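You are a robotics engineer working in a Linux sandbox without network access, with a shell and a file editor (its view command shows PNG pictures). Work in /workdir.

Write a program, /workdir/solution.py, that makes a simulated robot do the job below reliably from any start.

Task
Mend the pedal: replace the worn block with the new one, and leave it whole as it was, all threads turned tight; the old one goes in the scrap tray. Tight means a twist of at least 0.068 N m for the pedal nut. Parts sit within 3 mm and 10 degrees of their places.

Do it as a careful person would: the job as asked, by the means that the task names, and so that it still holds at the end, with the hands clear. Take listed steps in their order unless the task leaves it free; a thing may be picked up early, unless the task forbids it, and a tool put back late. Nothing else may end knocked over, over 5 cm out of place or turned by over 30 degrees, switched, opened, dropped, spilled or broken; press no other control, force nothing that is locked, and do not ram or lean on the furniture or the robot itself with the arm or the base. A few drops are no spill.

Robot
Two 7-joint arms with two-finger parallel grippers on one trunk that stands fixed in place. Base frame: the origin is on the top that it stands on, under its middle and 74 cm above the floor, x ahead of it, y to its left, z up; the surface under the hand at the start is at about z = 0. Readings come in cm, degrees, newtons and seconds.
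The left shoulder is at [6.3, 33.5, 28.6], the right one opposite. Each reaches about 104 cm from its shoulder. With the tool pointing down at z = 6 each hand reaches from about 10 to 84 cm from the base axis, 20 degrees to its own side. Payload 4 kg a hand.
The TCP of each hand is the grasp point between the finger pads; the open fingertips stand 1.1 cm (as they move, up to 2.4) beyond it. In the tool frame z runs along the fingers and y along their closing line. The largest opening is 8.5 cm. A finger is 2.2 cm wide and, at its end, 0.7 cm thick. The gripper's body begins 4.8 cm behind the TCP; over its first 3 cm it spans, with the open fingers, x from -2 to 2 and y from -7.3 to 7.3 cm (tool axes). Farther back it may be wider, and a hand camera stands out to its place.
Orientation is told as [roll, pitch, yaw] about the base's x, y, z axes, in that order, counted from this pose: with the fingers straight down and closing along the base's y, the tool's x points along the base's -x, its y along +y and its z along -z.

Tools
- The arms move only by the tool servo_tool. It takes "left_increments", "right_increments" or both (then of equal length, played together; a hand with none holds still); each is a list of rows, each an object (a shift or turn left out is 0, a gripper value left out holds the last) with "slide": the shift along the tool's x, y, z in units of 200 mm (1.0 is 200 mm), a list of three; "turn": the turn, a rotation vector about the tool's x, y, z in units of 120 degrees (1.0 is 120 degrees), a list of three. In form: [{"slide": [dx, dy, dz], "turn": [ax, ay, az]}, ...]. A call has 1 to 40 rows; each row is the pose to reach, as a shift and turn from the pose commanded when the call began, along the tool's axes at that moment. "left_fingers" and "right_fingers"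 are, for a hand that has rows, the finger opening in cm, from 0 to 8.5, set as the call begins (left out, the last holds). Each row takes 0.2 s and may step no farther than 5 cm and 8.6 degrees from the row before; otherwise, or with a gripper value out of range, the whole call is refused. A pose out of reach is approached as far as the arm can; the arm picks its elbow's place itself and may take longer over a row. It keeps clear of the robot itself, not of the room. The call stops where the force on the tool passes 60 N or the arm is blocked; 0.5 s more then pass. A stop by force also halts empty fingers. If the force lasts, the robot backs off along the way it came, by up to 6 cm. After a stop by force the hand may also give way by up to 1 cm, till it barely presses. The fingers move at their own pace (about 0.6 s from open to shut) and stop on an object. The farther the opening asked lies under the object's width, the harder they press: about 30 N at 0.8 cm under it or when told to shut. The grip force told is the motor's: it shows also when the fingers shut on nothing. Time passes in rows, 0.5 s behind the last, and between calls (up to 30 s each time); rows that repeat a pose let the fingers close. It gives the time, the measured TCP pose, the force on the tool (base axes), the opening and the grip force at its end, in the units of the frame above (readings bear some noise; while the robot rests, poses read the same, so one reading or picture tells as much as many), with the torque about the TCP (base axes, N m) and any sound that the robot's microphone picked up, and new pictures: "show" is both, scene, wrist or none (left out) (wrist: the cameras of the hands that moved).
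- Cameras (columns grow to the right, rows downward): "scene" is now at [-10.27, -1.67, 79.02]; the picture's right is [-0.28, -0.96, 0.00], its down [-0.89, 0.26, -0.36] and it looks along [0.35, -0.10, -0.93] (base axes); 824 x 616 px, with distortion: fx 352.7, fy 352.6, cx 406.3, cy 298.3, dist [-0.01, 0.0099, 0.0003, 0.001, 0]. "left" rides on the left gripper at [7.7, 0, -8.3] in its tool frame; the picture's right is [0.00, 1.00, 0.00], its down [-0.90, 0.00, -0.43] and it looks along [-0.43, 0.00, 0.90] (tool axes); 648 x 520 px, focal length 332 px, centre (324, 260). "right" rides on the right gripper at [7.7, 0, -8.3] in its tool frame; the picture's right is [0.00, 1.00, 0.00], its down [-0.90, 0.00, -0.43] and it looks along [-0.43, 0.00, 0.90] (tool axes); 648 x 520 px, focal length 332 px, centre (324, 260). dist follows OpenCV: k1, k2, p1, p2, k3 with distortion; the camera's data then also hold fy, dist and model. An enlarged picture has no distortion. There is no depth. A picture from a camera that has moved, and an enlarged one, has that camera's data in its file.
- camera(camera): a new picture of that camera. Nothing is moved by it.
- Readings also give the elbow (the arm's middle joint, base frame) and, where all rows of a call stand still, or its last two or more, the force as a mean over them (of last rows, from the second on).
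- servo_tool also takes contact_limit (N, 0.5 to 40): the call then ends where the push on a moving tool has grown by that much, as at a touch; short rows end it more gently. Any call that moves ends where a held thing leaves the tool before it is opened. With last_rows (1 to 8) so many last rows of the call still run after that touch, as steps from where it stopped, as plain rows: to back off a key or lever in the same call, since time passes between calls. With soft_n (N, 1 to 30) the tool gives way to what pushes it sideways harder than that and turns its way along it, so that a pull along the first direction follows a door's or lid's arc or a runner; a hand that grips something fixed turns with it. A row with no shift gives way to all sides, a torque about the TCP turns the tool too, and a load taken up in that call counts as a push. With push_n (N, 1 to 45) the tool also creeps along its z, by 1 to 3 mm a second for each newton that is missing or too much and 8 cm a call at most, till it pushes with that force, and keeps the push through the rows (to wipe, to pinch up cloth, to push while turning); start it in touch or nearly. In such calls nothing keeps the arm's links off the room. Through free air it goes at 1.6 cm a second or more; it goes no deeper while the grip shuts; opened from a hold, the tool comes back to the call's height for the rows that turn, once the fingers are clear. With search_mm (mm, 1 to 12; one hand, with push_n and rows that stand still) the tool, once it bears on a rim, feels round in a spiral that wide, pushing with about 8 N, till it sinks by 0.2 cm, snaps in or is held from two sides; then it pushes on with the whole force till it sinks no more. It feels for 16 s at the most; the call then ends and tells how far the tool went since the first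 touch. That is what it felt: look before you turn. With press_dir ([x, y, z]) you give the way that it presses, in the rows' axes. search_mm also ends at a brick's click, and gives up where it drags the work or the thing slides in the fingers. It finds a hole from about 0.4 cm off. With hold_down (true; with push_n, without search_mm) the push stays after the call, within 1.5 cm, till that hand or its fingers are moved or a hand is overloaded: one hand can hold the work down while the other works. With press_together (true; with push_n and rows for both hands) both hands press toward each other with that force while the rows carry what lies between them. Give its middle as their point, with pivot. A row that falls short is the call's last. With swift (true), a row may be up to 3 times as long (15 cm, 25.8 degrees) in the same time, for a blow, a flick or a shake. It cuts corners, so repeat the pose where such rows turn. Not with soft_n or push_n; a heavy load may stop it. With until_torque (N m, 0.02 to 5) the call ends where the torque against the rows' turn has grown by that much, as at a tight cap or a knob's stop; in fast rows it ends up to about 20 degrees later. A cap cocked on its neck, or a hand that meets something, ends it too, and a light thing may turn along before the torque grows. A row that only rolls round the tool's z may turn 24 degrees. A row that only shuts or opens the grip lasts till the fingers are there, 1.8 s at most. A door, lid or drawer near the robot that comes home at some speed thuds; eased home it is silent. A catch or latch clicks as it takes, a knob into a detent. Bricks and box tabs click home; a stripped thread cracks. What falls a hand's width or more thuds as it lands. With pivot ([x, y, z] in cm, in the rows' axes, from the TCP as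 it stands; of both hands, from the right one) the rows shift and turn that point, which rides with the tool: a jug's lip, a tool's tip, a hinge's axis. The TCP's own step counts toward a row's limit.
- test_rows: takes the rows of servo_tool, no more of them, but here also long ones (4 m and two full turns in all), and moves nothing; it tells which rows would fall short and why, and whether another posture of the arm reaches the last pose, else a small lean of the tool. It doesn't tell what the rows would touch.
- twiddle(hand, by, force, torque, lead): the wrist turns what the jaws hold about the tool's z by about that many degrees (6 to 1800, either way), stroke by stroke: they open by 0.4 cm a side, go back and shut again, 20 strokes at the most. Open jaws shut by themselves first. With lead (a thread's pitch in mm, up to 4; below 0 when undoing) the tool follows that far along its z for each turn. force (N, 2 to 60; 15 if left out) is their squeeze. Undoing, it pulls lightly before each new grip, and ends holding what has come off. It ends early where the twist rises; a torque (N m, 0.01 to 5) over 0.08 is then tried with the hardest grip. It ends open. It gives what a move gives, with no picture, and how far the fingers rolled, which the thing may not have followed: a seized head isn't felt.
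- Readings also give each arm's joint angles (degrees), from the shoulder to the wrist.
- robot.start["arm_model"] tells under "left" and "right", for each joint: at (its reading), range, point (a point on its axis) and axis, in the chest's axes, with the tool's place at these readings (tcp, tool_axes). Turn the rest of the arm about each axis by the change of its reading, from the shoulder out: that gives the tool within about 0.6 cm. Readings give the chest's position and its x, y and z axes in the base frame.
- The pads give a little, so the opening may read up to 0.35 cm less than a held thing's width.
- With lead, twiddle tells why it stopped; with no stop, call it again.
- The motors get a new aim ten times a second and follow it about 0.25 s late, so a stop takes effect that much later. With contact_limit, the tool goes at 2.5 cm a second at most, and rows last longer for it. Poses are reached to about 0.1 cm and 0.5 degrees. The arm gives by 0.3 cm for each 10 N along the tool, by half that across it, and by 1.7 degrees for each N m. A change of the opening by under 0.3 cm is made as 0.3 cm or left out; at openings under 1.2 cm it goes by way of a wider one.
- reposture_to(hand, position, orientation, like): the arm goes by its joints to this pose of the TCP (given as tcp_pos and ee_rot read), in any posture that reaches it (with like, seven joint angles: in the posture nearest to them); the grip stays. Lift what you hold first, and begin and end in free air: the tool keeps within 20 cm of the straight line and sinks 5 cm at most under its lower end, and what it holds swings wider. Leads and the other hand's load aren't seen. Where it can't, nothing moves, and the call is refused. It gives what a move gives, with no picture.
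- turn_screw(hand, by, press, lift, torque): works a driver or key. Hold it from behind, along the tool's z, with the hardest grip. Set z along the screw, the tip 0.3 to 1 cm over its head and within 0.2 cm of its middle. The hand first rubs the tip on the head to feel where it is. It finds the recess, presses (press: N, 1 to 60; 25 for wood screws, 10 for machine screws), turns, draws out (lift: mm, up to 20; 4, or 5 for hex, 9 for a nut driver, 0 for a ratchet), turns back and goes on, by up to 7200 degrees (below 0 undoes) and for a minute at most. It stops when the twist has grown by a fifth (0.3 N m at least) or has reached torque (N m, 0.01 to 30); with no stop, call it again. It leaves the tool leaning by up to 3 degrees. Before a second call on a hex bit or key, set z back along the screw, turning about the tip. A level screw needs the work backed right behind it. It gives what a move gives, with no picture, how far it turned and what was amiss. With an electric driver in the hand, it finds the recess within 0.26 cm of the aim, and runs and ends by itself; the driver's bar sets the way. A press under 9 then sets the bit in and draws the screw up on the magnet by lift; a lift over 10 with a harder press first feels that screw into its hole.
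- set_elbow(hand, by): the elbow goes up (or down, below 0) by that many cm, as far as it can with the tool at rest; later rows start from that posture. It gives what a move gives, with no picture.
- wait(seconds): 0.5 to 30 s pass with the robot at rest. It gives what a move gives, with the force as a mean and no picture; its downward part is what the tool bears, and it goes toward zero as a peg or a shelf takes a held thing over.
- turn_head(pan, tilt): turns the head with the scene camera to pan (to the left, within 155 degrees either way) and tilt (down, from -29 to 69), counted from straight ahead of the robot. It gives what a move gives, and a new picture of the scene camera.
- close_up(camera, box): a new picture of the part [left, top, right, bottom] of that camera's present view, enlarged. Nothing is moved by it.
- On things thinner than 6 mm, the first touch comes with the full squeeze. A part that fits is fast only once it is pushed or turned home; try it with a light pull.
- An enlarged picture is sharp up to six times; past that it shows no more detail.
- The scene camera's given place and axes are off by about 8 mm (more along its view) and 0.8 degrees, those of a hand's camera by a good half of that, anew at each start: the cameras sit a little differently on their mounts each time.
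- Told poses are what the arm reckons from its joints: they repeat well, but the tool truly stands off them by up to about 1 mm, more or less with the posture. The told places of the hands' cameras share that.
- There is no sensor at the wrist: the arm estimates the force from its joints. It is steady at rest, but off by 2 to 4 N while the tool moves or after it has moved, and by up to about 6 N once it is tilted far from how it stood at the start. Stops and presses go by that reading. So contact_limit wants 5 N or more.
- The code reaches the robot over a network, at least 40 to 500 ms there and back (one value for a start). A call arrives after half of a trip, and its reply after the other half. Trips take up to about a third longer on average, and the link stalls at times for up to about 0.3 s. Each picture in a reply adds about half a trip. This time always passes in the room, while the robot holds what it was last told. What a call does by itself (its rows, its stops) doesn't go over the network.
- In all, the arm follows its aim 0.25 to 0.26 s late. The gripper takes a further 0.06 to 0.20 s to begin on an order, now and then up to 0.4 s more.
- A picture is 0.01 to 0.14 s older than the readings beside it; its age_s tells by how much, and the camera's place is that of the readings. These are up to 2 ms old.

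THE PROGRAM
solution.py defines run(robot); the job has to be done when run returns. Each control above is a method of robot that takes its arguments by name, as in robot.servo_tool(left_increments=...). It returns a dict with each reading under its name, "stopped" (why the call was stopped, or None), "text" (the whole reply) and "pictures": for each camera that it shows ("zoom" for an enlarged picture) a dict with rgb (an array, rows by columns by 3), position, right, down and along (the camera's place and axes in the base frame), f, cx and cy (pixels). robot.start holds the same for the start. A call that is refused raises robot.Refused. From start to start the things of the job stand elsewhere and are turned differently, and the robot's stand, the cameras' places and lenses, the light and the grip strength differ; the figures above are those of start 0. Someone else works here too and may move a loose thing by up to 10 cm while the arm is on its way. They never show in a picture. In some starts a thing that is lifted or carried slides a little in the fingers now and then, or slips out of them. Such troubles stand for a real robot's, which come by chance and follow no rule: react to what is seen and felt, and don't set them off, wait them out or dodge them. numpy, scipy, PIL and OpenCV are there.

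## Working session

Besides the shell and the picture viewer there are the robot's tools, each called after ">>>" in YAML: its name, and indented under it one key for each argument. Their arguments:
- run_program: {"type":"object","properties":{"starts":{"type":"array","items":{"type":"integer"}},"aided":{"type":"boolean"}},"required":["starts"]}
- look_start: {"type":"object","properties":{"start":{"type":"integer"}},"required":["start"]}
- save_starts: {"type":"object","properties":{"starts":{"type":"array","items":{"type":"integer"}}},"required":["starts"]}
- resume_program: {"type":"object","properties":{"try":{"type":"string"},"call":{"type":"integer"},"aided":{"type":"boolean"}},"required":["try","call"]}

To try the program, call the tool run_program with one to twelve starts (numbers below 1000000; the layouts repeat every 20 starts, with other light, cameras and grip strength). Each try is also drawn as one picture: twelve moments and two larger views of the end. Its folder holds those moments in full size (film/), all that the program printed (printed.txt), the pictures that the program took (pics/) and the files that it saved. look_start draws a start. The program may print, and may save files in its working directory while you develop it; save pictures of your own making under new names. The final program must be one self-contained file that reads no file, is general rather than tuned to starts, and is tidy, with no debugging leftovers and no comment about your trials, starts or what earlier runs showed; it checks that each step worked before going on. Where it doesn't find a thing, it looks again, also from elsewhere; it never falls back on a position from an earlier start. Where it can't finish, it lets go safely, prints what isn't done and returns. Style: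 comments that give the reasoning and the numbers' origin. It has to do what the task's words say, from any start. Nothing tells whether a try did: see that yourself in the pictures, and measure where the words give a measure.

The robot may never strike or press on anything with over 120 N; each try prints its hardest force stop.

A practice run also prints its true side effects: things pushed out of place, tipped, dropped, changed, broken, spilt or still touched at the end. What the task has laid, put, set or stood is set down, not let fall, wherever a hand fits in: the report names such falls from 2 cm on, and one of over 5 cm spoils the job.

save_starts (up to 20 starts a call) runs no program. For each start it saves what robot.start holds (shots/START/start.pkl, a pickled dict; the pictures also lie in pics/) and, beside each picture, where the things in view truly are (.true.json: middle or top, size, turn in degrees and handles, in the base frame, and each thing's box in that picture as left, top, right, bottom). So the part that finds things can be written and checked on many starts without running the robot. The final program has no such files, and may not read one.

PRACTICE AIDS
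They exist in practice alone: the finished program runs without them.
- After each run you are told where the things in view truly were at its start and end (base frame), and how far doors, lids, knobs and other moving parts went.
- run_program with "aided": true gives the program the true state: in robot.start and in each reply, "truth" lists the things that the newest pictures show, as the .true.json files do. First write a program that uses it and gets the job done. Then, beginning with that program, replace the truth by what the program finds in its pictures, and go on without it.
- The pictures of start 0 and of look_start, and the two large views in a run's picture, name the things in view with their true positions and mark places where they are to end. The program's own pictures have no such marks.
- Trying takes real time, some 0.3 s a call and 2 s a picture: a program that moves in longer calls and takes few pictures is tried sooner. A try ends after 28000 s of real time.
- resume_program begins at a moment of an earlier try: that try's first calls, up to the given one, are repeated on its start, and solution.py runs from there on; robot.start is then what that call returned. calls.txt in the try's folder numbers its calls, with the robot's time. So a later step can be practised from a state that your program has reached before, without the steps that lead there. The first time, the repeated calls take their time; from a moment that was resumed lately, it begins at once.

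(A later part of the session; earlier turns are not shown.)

```bash
cd /workdir && ls && wc -l src/*.py && cat src/a_geometry.py
```

```text
build.py
cal.py
col.py
devlib.py
drop.py
ed.py
exp17.py
grid.py
lib0.py
mont.py
off.py
pics
rep.sh
runs
shots
solution.py
src
src_v1
src_v2
src_v3
start0
t1.py
v
vis.py
  178 src/a_geometry.py
  205 src/b_vision.py
  214 src/c_hand.py
 1005 src/d_job.py
 1602 total
"""Mend the pedal with the right hand: cap, nuts and end plate off, blocks swapped, all back on.

Every place comes from the cameras: the outline of a part's known shape is fitted to the edges
in a picture.  Heights are then settled by touch.  Lengths are in cm and angles in degrees.
"""
from collections import namedtuple
from contextlib import suppress
from dataclasses import dataclass, replace
from functools import cache
from itertools import product
from operator import attrgetter, itemgetter

import cv2
import numpy as np
from scipy.spatial import cKDTree
from scipy.spatial.transform import Rotation


class Failed(Exception):
    """A step did not work."""


class Dropped(Failed):
    """The held part has left the fingers."""


# ------------------------------------------------------------------------------- poses and shapes

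def turn(axis, degrees):
    return Rotation.from_euler(axis, degrees, degrees=True).as_matrix()


def pose(place=(0, 0, 0), axes=np.eye(3)):
    T = np.eye(4)
    T[:3, :3], T[:3, 3] = axes, place
    return T


def put(T, points):
    return np.asarray(points, float) @ T[:3, :3].T + T[:3, 3]


def nudged(T, change, axes=np.eye(3)):
    """T shifted by change[:3] and turned about its own origin by change[3:], along these axes."""
    spin = Rotation.from_rotvec(axes @ change[3:], degrees=True).as_matrix()
    return pose(T[:3, 3] + axes @ change[:3], spin @ T[:3, :3])


def heading(vector):
    return np.degrees(np.arctan2(vector[1], vector[0]))


def nearest(angle, to, period):
    """The angle that equals this one up to whole periods and lies nearest to another."""
    return angle + period * np.round((to - angle) / period)


def lathe(profile, x=0.0, y=0.0, sides=36):
    """Points of an upright round body, from its (radius, height) pairs."""
    angles = np.arange(sides) * 2 * np.pi / sides
    return np.array([(x + r * np.cos(a), y + r * np.sin(a), z) for r, z in profile for a in angles])


def box(xs, ys, zs):
    return np.array(list(product(xs, ys, zs)), float)


def slab(x, y, profile):
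    """A body with rounded upright edges: a lathed profile at each of the corners (±x, ±y)."""
    return np.vstack([lathe(profile, a, b, 12) for a in (-x, x) for b in (-y, y)])


# The parts' measures, taken from close pictures of them.  Each has its origin in the middle of
# its foot; the pedal and its end plate are long in y.
ROD_Y = 3.3             # the rods stand this far from the axle
BASE_TOP = 2.8          # heights on the pedal: the top of its base,
BLOCK_SEAT = 4.7        # the blocks' feet,
PLATE_SEAT = 12.3       # the underside of the end plate,
PLATE_TOP = 12.6        # its top, which bears the nuts and the cap,
ROD_TOP = 13.3          # the ends of the rods and of the axle,
PEDAL_TOP = 14.0        # and the top of the cap
BOARD_TOP = 0.9         # over the table
TRAY_FLOOR = 0.4
PITCH = 0.1             # M6

# An outline is the rim of a convex set of points as the camera sees it.  Inside it the picture
# has the named colour (None: any colour that differs from the outside); the bodies in "behind"
# belong to the same thing and may hide it.  One that is "underneath" shows only from below.
Outline = namedtuple('Outline', 'points colour samples behind underneath', defaults=((), False))


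@dataclass(eq=False)
class Kind:
    body: np.ndarray
    outlines: list
    colour: str         # what gives it away in a whole picture
    width: float        # across the jaws
    height: float
    period: int         # the turn after which it looks the same
    grip: float = 0     # how far over its foot the fingertips hold it
    falls: tuple = ()   # the angles at which it comes to rest when it is tipped over
    leans: range = ()   # and those at which something else may prop it up
    slack: float = 0.03     # how far its true outline may lie off this one


CAP_BODY = lathe([(1.3, 0), (1.3, 1.0), (1.16, 1.23), (0.6, 1.36), (0.1, 1.4)])
CAP = Kind(CAP_BODY, [Outline(CAP_BODY, 'red', 60), Outline(lathe([(1.02, 0)]), None, 30, underneath=True)],
           'red', 2.6, 1.4, 5, 0.15, (90, 180), range(15, 180, 15))

NUT_BODY = np.vstack([lathe([(0.577, 0), (0.577, 0.5)], sides=6),
                      lathe([(0.46 * np.cos(e), 0.67 + 0.46 * np.sin(e))
                             for e in np.radians(range(0, 91, 15))], sides=24)])
NUT = Kind(NUT_BODY, [Outline(NUT_BODY, 'brass', 48)], 'brass', 1.0, 1.13, 60, 0, (90,), range(20, 180, 20))

# The plate is gripped across its middle, so here it lies with its length along the tool's x.
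# It is so thin that the fingertips reach past it where they can.
PLATE_BODY = np.vstack([lathe([(1.3, 0), (1.3, 0.3)], x) for x in (-ROD_Y, ROD_Y)]
                       + [box([0], (-1.7, 1.7), (0, 0.3))])
PLATE = Kind(PLATE_BODY, [Outline(PLATE_BODY, None, 110), Outline(lathe([(1.03, 0.3)]), None, 30)]
             + [Outline(lathe([(0.33, 0.3)], x), None, 12) for x in (-ROD_Y, ROD_Y)],
             'odd', 3.4, 0.3, 180, -0.5, (), range(10, 70, 10))

BORE = Outline(lathe([(0.33, 7.6)]), None, 14)
BLOCK_BODY = np.vstack([slab(1.025, 1.025, [(0.1, 0), (0.1, 7.6)]),                 # the core and its tread
                        box((-1.2, 1.2), (-0.85, 0.85), (0.25, 7.35)), box((-0.85, 0.85), (-1.2, 1.2), (0.25, 7.35))])
BLOCK = Kind(BLOCK_BODY, [Outline(BLOCK_BODY, 'rubber', 110), BORE], 'rubber', 2.3, 7.6, 90, 5.6, (90,),
             range(10, 90, 10), 0.05)
WORN_BODY = slab(1, 1, [(0.1, 0), (0.1, 7.6)])
WORN = replace(BLOCK, body=WORN_BODY, outlines=[Outline(WORN_BODY, None, 110), BORE], colour='odd')

TRAY_BODY = slab(4.82, 4.38, [(0.9, 0), (1.1, 2.8)])
TRAY = Kind(TRAY_BODY, [Outline(TRAY_BODY, 'green', 100)], 'green', 11.0, 2.8, 180, slack=0.1)
TRAY_INSIDE = 5.5, 5.0

BOARD_HALF = 10, 23.5
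BOARD_BODY = box((-10, 10), (-23.5, 23.5), (-BOARD_TOP, 0))
BOARD = Kind(BOARD_BODY, [Outline(BOARD_BODY, None, 200)], 'wood', 20, BOARD_TOP, 180)

# The leaflet is an A3 sheet that leans back by 20 degrees.  Only its foot is in the pictures.
LEAFLET_FACE = put(pose(axes=turn('y', 20)), box([0], np.linspace(-21, 21, 29), np.arange(0, 29)))
LEAFLET = Kind(LEAFLET_FACE, [Outline(LEAFLET_FACE[LEAFLET_FACE[:, 2] < 8], 'pale', 200)], 'pale', 42, 26.5, 360)

BASE_BODY = slab(3.8, 4.8, [(0.2 * np.cos(e), 1.4 + np.sign(e) * 1.2 + 0.2 * np.sin(e))
                            for e in np.radians((-60, -30, -1, 1, 30, 60, 90))])
FRAME_BODY = slab(0.4, ROD_Y, [(1.3, 4.2), (1.3, PEDAL_TOP)])
POSTS = np.vstack([lathe([(r, ROD_TOP)], 0, y) for r, y in ((0.6, -ROD_Y), (1.0, 0), (0.6, ROD_Y))])
PEDAL = Kind(np.vstack([BASE_BODY, FRAME_BODY]), [Outline(BASE_BODY, 'blue', 140, [FRAME_BODY])],
             'blue', 8.0, PEDAL_TOP, 180)

# While the pedal is whole, the cap and the plate give marks 10 cm nearer to the camera than the
# base.  Marks at two depths tell a camera that is shifted from one that is turned.
SEATED_CAP = Outline(CAP_BODY + (0, 0, PLATE_TOP), 'red', 60)
SEATED_PLATE = Outline(put(pose((0, 0, PLATE_SEAT), turn('z', 90)), PLATE_BODY), None, 100,
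                       [SEATED_CAP.points] + [NUT_BODY + (0, y, PLATE_TOP) for y in (-ROD_Y, ROD_Y)])
CAPPED_PEDAL = replace(PEDAL, outlines=PEDAL.outlines + [SEATED_CAP], colour='red')


def resting(kind, place, yaw, tipped=0):
    """The pose of a part that lies on the ground with its middle over a place."""
    axes = turn('z', yaw) @ turn('y', -tipped)
    if kind is NUT and tipped:
        axes = axes @ turn('z', 30)             # it lies on a flat, not on a corner
    middle = axes[:, 2] * kind.height / 2
    return pose(np.array(place) - (middle[0], middle[1], (kind.body @ axes[2]).min()), axes)


def ground_under(kind, T):
    """The place on the ground under a part's middle."""
    return np.append(put(T, (0, 0, kind.height / 2))[:2], put(T, kind.body)[:, 2].min())


def within(T, half, points):
    """Whether points lie over a rectangle with these half sides round T."""
    return np.all(abs(put(np.linalg.inv(T), points)[..., :2]) < half, axis=-1)


def on_end(T):
    return abs(T[2, 2]) > 0.85
```

```bash
cd /workdir && cat src/b_vision.py
```

```text
# ----------------------------------------------------------------------------------------- vision

def ramp(x, none, full):
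    return np.clip((x - none) / (full - none), 0, 1).astype(np.float32)


def sample(image, pixels, outside=None):
    pixels = pixels.astype(np.float32)
    border = cv2.BORDER_REPLICATE if outside is None else cv2.BORDER_CONSTANT
    return cv2.remap(image, pixels[..., 0], pixels[..., 1], cv2.INTER_LINEAR,
                     borderMode=border, borderValue=outside or 0)


class View:
    """A picture with its camera, its colour classes and the pixels that are hidden in it."""

    WOOD = np.array([0.24, 0.35])       # log(R/G) and log(G/B) of the board in neutral light

    def __init__(self, picture, mount=np.zeros(6), cast=np.zeros(2)):
        self.rgb = picture['rgb'].astype(np.float32)
        self.told = pose(picture['position'],
                         np.column_stack([picture[axis] for axis in ('right', 'down', 'along')]))
        self.f, self.centre = picture['f'], np.array([picture['cx'], picture['cy']]) - 0.5
        self.remount(mount)
        self.hidden = np.zeros(self.rgb.shape[:2], np.float32)
        self.paint(cast)

    def remount(self, mount):
        self.camera = nudged(self.told, mount, self.told[:3, :3])

    def paint(self, cast):
        """Ratios of the channels hardly change with shade or exposure; the 8 calms dark pixels."""
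        self.log = np.log(cv2.GaussianBlur(self.rgb, (0, 0), 0.8) + 8)
        rg = self.log[..., 0] - self.log[..., 1] - cast[0]
        gb = self.log[..., 1] - self.log[..., 2] - cast[1]
        self.light = self.log.mean(2)
        warm = ramp(rg + gb, 0.1, 0.35)
        level = np.median(self.light[warm > 0.5]) if warm.mean() > 0.05 else np.median(self.light)
        green = ramp(rg, 0, -0.25) * ramp(gb, 0, 0.2)
        self.colours = {
            'wood': warm * ramp(rg, 0.55, 0.4) * ramp(gb, 0.8, 0.6),
            'pale': ramp(self.light - level, -0.8, 0.2),
            'green': green,
            'blue': ramp(rg + gb, 0.55, 0.2) * (1 - green),     # its sides mirror the wood a little
            'red': ramp(rg - 0.5 * np.maximum(gb, 0), 0.2, 0.5),
            'brass': ramp(gb, 0.45, 0.75) * ramp(rg, -0.2, 0) * ramp(rg, 0.75, 0.55),
            'rubber': ramp(abs(rg) + abs(gb), 0.42, 0.2) * ramp(self.light - level, -0.1, -0.5)}
        # Steel and faded rubber have no colour of their own: they only differ from what is round them.
        around = np.log(cv2.medianBlur(self.rgb.astype(np.uint8), 71).astype(np.float32) + 8)
        change = self.log - around
        self.colours['odd'] = ramp(abs(change[..., 0] - change[..., 2]) + 0.3 * abs(change.mean(2)), 0.1, 0.35)

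    def project(self, points):
        q = (points - self.camera[:3, 3]) @ self.camera[:3, :3]
        return q[..., :2] / np.maximum(q[..., 2:], 0.5) * self.f + self.centre

    def at_height(self, pixel, z):
        ray = self.camera[:3, :3] @ np.append((pixel - self.centre) / self.f, 1)
        return self.camera[:3, 3] + ray * (z - self.camera[2, 3]) / ray[2]

    def pixels_per_cm(self, point):
        return self.f / ((point - self.camera[:3, 3]) @ self.camera[:3, 2])

    def cover(self, bodies):
        mask = np.zeros(self.rgb.shape[:2], np.uint8)
        for body in bodies:
            cv2.fillConvexPoly(mask, cv2.convexHull(self.project(body).round().astype(np.int32)), 1)
        return cv2.dilate(mask, np.ones((7, 7), np.uint8)).astype(np.float32)

    def contrast(self, colour, inner, outer):
        """How much two sets of pixels look like the inside and the outside of a part (up to 1)."""
        if colour:
            return sample(self.colours[colour], inner) - sample(self.colours[colour], outer)
        step = sample(self.log, inner) - sample(self.log, outer)
        return np.minimum(2 * np.linalg.norm(step, axis=-1), 1)

    def rim(self, outline, T):
        """Evenly spread points of an outline, in the part's frame, with their outward normals."""
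        pixels = self.project(put(T, outline.points))
        a = cv2.convexHull(pixels.astype(np.float32), returnPoints=False).ravel()
        b = np.roll(a, -1)
        sides = pixels[b] - pixels[a]
        lengths = np.linalg.norm(sides, axis=1) + 1e-9
        ends = np.cumsum(lengths)
        along = (np.arange(outline.samples) + 0.5) * ends[-1] / outline.samples
        k = np.searchsorted(ends, along)
        share = ((ends[k] - along) / lengths[k])[:, None]
        points = outline.points[a[k]] * share + outline.points[b[k]] * (1 - share)
        normals = sides[k, ::-1] * (1, -1) / lengths[k, None]
        keep = np.full(len(k), not outline.underneath or put(np.linalg.inv(T), self.camera[:3, 3])[2] < -4)
        if outline.behind:
            mask = self.cover([put(T, body) for body in outline.behind])
            keep = sample(mask, self.project(put(T, points))[None])[0] < 0.5
        return points[keep], normals[keep]

    def edges(self, kind, T, reach):
        """For each visible rim point: the nearby edge in the picture, and whether there is one."""
        found = []
        for outline in kind.outlines:
            points, normals = self.rim(outline, T)
            if not len(points):
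                continue
            pixels = self.project(put(T, points))
            steps = np.arange(-reach, reach + 0.5)
            line = pixels[:, None] + steps[:, None] * normals[:, None]
            strength = np.mean([self.contrast(outline.colour, line - d * normals[:, None],
                                              line + d * normals[:, None]) for d in (1, 2, 3, 4)], 0)
            best = np.argmax(strength - 0.15 * abs(steps) / reach, 1)
            # The colour class picks the edge; the steepest change of the raw picture places it.
            fine = steps[best, None] + np.arange(-3, 3.1, 0.5)
            line = pixels[:, None] + fine[..., None] * normals[:, None]
            tangent = normals[:, None, ::-1] * (1, -1)
            profile = sum(sample(self.rgb, line + d * tangent) for d in (-1.5, -0.5, 0.5, 1.5))
            slope = ((profile[:, 2:] - profile[:, :-2]) ** 2).sum(2)
            weight = np.maximum(slope - 0.4 * slope.max(1, keepdims=True), 0) + 1e-6
            offset = (weight * fine[:, 1:-1]).sum(1) / weight.sum(1)
            seen = sample(self.hidden, pixels[None], outside=1)[0] < 0.5
            strong = strength[np.arange(len(best)), best] > 0.25
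            found.append(np.column_stack([points, normals, (pixels * normals).sum(1) + offset,
                                          strong])[seen])
        return np.vstack(found) if found else np.zeros((0, 7))

    def misses(self, edges, T):
        """Distances in pixels from the rim points to their edges."""
        return (self.project(put(T, edges[:, :3])) * edges[:, 3:5]).sum(1) - edges[:, 5]


def sweep(view, kind, poses, span, axes=np.eye(3)):
    """The pose, among these and their shifts within ±span, whose outline shows most contrast."""
    span, scale = np.array(span, float), view.pixels_per_cm(poses[0][:3, 3])
    step = max(span.max() / 10, 2.5 / scale)
    while True:
        shifts = box(*[np.arange(-(s // step), s // step + 1) * step for s in span]) @ axes.T
        gap = max(2.0, 0.8 * step * scale)
        results = []
        for T in poses:
            total, count = np.zeros(len(shifts)), np.zeros(len(shifts))
            for outline in kind.outlines:
                points, normals = view.rim(outline, T)
                if len(points):
                    pixels = view.project(put(T, points) + shifts[:, None])
                    seen = 1 - sample(view.hidden, pixels, outside=1)
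                    contrast = view.contrast(outline.colour, pixels - gap * normals, pixels + gap * normals)
                    total += (contrast * seen).sum(1)
                    count += seen.sum(1)
            scores = total / (count + 30)       # a few lucky points must not beat a whole rim
            results.append((scores.max(), pose(shifts[scores.argmax()]) @ T))
        results.sort(key=lambda result: -result[0])
        if step * scale < 4:
            return results[0][1]
        poses = [T for _, T in results[:4]]
        span, step = np.minimum(span, 1.5 * step), step / 3


def solve(misses, count, tolerance):
    """Robust least squares; the unknowns are in units of their prior spread."""
    x = np.zeros(count)
    for _ in range(5):
        r = misses(x)
        J = np.column_stack([(misses(x + e) - r) / 1e-3 for e in 1e-3 * np.eye(count)])
        # Neighbouring edge points err alike, so each counts as good to 2 pixels only.
        w = 1 / (1 + (r / tolerance) ** 2) / 2 ** 2
        x -= np.linalg.solve(J.T @ (w[:, None] * J) + np.eye(count), J.T @ (w * r) + x)
    return x


# quality: the share of the visible rim that lies on edges; seen: the visible share of the rim.
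Fit = namedtuple('Fit', 'pose quality seen')


def fit(views, kind, start, spread, axes=np.eye(3), prior=None):
    """Moves a part till its outlines lie on the edges; spread limits its six ways to move."""
    spread, T = np.array(spread, float), start
    prior = start if prior is None else prior
    for reach in (8, 4, 3):
        edges = [view.edges(kind, T, reach) for view in views]
        strong = [e[e[:, 6] > 0] for e in edges]
        base = T if reach == 8 else prior

        def misses(x):
            moved = nudged(base, x * spread, axes)
            return np.concatenate([view.misses(e, moved) for view, e in zip(views, strong)])

        T = nudged(base, solve(misses, 6, reach / 3) * spread, axes)
    hits = sum(((abs(view.misses(e, T)) < max(1.2, kind.slack * view.pixels_per_cm(T[:3, 3])))).sum()
               for view, e in zip(views, strong))
    visible = sum(len(e) for e in edges)
    result = Fit(T, hits / max(visible, 20), visible / len(views) / sum(o.samples for o in kind.outlines))
    DEV.fit(views, kind, result)  #dev
    return result


def blobs(view, colour, radius, most):
    """The pixels where a colour gathers over about that radius, the strongest first."""
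    heat = cv2.GaussianBlur(view.colours[colour] * (1 - view.hidden), (0, 0), 0.6 * radius)
    size = 2 * int(2 * radius) + 1
    rows, columns = np.nonzero((heat >= cv2.dilate(heat, np.ones((size, size)))) & (heat > 0.25))
    found = []
    for k in np.argsort(-heat[rows, columns]):
        pixel = np.array([columns[k], rows[k]], float)
        if len(found) < most and all(np.linalg.norm(pixel - other) > 2 * radius for other in found):
            found.append(pixel)
    return found
```

```bash
cd /workdir && cat src/c_hand.py
```

```text
# --------------------------------------------------------------------------------------- the hand

DOWN = np.diag([-1.0, 1.0, -1.0])
SHOULDER = np.array([6.3, -33.5, 28.6])
LEFT_SHOULDER = SHOULDER * (1, -1, 1)
WRIST = 31.0            # from the TCP back to where the wrist's axes meet (arm_model)
UPPER_ARM, FOREARM = 42.1, 31.4
TOUCH = 5               # N; the least that the force estimate of a moving arm can tell


def tool_pose(state):
    """A state is x, y, z, yaw and a tilt about the closing line, which always stays level."""
    return pose(state[:3], turn('z', state[3]) @ DOWN @ turn('y', state[4]))


def middle_yaw(place):
    """The yaw that puts the last joint in the middle of its range, while the elbow is up."""
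    return heading(place[:2] - SHOULDER[:2]) - 180


def tool_state(T, about):
    yaw = nearest(heading(T[:3, 1]) - 90, about, 360)
    return np.array([*T[:3, 3], yaw, np.degrees(np.arctan2(T[2, 0], -T[2, 2]))])


def wrist_distance(state):
    return np.linalg.norm(put(tool_pose(state), (0, 0, -WRIST)) - SHOULDER)


def in_reach(state, leeway=0):
    """The elbow's range lets the wrist be 24.3 to 73.5 from the shoulder; some is kept in hand."""
    wrist = put(tool_pose(state), (0, 0, -WRIST))
    return 25.5 - leeway < wrist_distance(state) < 72.5 + leeway and abs(state[3] - middle_yaw(wrist)) < 155


def tip(opening):
    """How far the fingertips stand beyond the TCP: they swing on links 5.7 long."""
    return np.sqrt(5.715 ** 2 - (opening / 2 - 0.5) ** 2) - 3.29


def finger_boxes(opening):
    """Pads, links and palm, as ranges along the tool's axes."""
    half, end = opening / 2, tip(opening)
    boxes = [((-2, 2), (-7.4, 7.4), (-7, -4.6))]
    for side in (-1, 1):
        boxes.append(((-1.1, 1.1), sorted((side * half, side * (half + 1.4))), (end - 4, end)))
        boxes.append(((-2, 2), sorted((side * half, side * (half + 3.1))), (-6, end - 3.7)))
    return boxes


# The camera with its counterweight, the gripper's body and the wrist.
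HOUSING_BOXES = [((-5.6, 9.8), (-1.8, 1.8), (-13, -7.8)), ((-3.8, 3.8), (-3.8, 3.8), (-13, -8)),
                 ((-5, 8), (-5, 5), (-31, -13))]


def hand_corners(opening):
    return np.vstack([box(*ranges) for ranges in finger_boxes(opening) + HOUSING_BOXES])


def clearance(state, openings, points):
    """The least distance from these points to the hand, at any of these openings."""
    local = put(np.linalg.inv(tool_pose(state)), points)
    boxes = np.array(sum(map(finger_boxes, openings), HOUSING_BOXES), float)[:, None]
    gaps = np.maximum(np.maximum(boxes[..., 0] - local, local - boxes[..., 1]), 0)
    return np.sqrt((gaps ** 2).sum(2).min())


class Hand:
    """One arm: its latest readings and the ways to move it."""

    def __init__(self, robot, side):
        self.robot, self.side = robot, side
        self.holding = False                    # whether a loose part should be in the fingers
        self.heard = ''                         # the sounds since this was last emptied
        self.read(robot.start)

    def read(self, reply):
        self.reply, side = reply, self.side
        self.place = np.array(reply[side + '_tcp_pos'], float)
        self.pose = pose(self.place, turn('xyz', reply[side + '_ee_rot']) @ DOWN)
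        # Yaw is counted through whole turns; the last joint tells which turn it is in.
        self.joints = reply[side + '_joint angles']
        self.state = tool_state(self.pose, middle_yaw(self.place) + self.joints[6])
        self.yaw, self.tilt = self.state[3:]
        self.width = reply[side + '_gripper_width']
        self.force = np.array(reply.get(side + '_mean force', reply[side + '_wrist_force']), float)
        self.twist = reply[side + '_ft_torque'][2]  #dev
        self.heard += ''.join(line for line in reply['text'].splitlines() if line.startswith('heard'))
        DEV.reply(reply)  #dev

    def increments(self, rows):
        """(shift, turn) rows in the tool's axes, in the robot's units."""
        return {self.side + '_increments': [
            {'slide': [float(v) / 20 for v in shift], 'turn': [float(v) / 120 for v in spin]}
            for shift, spin in rows]}

    def play(self, rows, fingers=None, **options):
        """Tells whether the call was stopped."""
        if fingers is not None:
            options[self.side + '_fingers'] = float(fingers)
        DEV.before(self, rows, options)  #dev
        self.read(self.robot.servo_tool(**self.increments(rows), **options))
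        stop = self.reply['stopped'] or ''
        if stop and 'as much as was asked' not in stop: print('   STOP', stop)  #dev
        if 'heard' in self.reply['text']: print('   HEARD', [l for l in self.reply['text'].split('\n') if 'heard' in l])  #dev
        if self.holding and ('left the tool' in stop or self.width < 0.2):
            raise Dropped('a part slipped out of the fingers')
        return bool(stop)

    def path(self, states, pace, swing):
        """Straight lines through these states, in steps of at most pace cm and swing degrees."""
        path = [self.state]
        for state in states:
            change = state - path[-1]
            count = max(np.linalg.norm(change[:3]) / pace, np.linalg.norm(change[3:]) / swing, 1)
            path += list(np.linspace(path[-1], state, int(np.ceil(count)) + 1)[1:])
        return path

    def rows_for(self, path):
        rows, spin = [], np.zeros(3)
        for state in path:
            T = np.linalg.inv(self.pose) @ tool_pose(state)
            short = Rotation.from_matrix(T[:3, :3]).as_rotvec(degrees=True)
            long = short * (1 - 360 / max(np.linalg.norm(short), 1))    # the same turn, the other way
            spin = long if np.linalg.norm(long - spin) < np.linalg.norm(short - spin) - 90 else short
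            rows.append((T[:3, 3], spin))
        return rows

    def can_follow(self, states):
        """Asks the robot, which also knows where its own body is in the way."""
        text = self.robot.test_rows(**self.increments(self.rows_for(self.path(states, 20, 40)[1:])))['text']
        if 'every row is in reach' not in text: print('   unreachable', np.round(states[-1], 1), text[28:150])  #dev
        return 'every row is in reach' in text

    def follow(self, states, pace=3.0, fingers=None, **options):
        """Goes through these states, by pace cm a row; tells whether it was stopped."""
        path = self.path(states, pace, 7.5)
        # The arm takes up a new aim only once it is 0.1 cm off, and solves big steps roughly:
        # a last row of about 0.4 cm brings it home best.
        last = path[-1] - path[-2]
        size = max(np.linalg.norm(last[:3]) / 0.4, np.linalg.norm(last[3:]) / 2)
        if size > 2:
            path.insert(-1, path[-1] - last / size)
        return any(self.play(self.rows_for(path[first:first + 40]), fingers, **options)
                   for first in range(1, len(path), 40))

    def move(self, *states, **options):
        """Like follow, but the hand has to get there.  An arm that was bent by a load falls short once."""
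        for way in (states, states[-1:]):
            if self.follow(way, **options):
                break
            miss = self.state - states[-1]
            if np.linalg.norm(miss[:3]) < 0.6 and np.linalg.norm(miss[3:]) < 3:
                return
            DEV.say('SHORT of %s' % np.round(states[-1], 1)); print([l for l in self.reply['text'].split('\n') if not l.startswith(('left_', 'right_', 'chest', 'head', 'clock'))])  #dev
        raise Failed('the arm did not get where it was sent')

    def rise(self, by, **options):
        self.move(self.state + (0, 0, by, 0, 0), **options)

    def feel(self, z, pace=0.12, limit=TOUCH, over=None):
        """Goes straight up or down to a height, or till something is felt; tells whether it was.

        The stop comes 0.25 s late: at 0.12 cm a row that adds 0.15 cm, or 5 N.  The force
        estimate alone can stray by as much, so only a second stop in the same place counts."""
        state, before = np.array(self.state if over is None else over), np.inf
        state[2] = z
        while self.follow([state], pace if before == np.inf else min(pace, 0.2), contact_limit=limit):
            if abs(self.place[2] - before) < 0.12:
                return True
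            if before != np.inf: print('   STOPPED AGAIN %.2f after %.2f' % (self.place[2], before))  #dev
            before = self.place[2]
        if before != np.inf: print('   FALSE STOP at %.2f, on to %.2f' % (before, self.place[2]))  #dev
        return False

    def grip(self, opening):
        self.play([((0, 0, 0), (0, 0, 0))] * 2, opening)

    def roll(self, by, rise=0.0, fingers=None, pace=15, **options):
        """Turns about the fingers' axis (counter-clockwise from above) from the commanded pose.

        That pose, unlike the measured one, isn't bent by what the fingers hold, so the axis
        stays put from stroke to stroke.  The fingers move first, in two rows that stand still."""
        shares = list(np.linspace(0, 1, int(np.ceil(abs(by) / pace)) + 1)[1:])
        shares = [0, 0] * (fingers is not None) + shares[:-1] + [1 - min(0.5, 2 / abs(by)), 1]
        return self.play([((0, 0, -rise * s), (0, 0, -by * s)) for s in shares], fingers, **options)

    def rest(self):
        self.read(self.robot.wait(seconds=0.5))

    def raise_elbow(self):
        """Rolling the tool lets the elbow wander; high up it is clear of everything."""
        line = put(self.pose, (0, 0, -WRIST)) - SHOULDER
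        length = np.linalg.norm(line)
        along = (length ** 2 + UPPER_ARM ** 2 - FOREARM ** 2) / (2 * length)
        out = np.sqrt(max(UPPER_ARM ** 2 - along ** 2, 0))
        top = SHOULDER[2] + (along * line[2] + out * np.linalg.norm(line[:2])) / length
        lack = top - self.reply[self.side + '_elbow'][2]
        if lack > 5:
            self.read(self.robot.set_elbow(hand=self.side, by=float(lack)))
            DEV.say('elbow raised by %.1f' % lack)  #dev

    def untangle(self):
        """Turns the shoulder to face the hand; with its back to it, the first joint runs out."""
        bearing = middle_yaw(self.place) + 180
        if abs(self.joints[0] - bearing) > 80:
            # On its way the hand may sink by 5 cm; from 42 cm it still clears the leaflet.
            self.rise(max(42 - self.place[2], 0.5))
            like = [bearing, 15, 0, 80, 0, 85, np.clip(self.yaw - middle_yaw(self.place), -170, 170)]
            self.read(self.robot.reposture_to(hand=self.side, position=self.place.tolist(),
                                              orientation=self.reply[self.side + '_ee_rot'],
                                              like=[float(angle) for angle in like]))
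            DEV.say('untangled %s' % self.joints)  #dev
```

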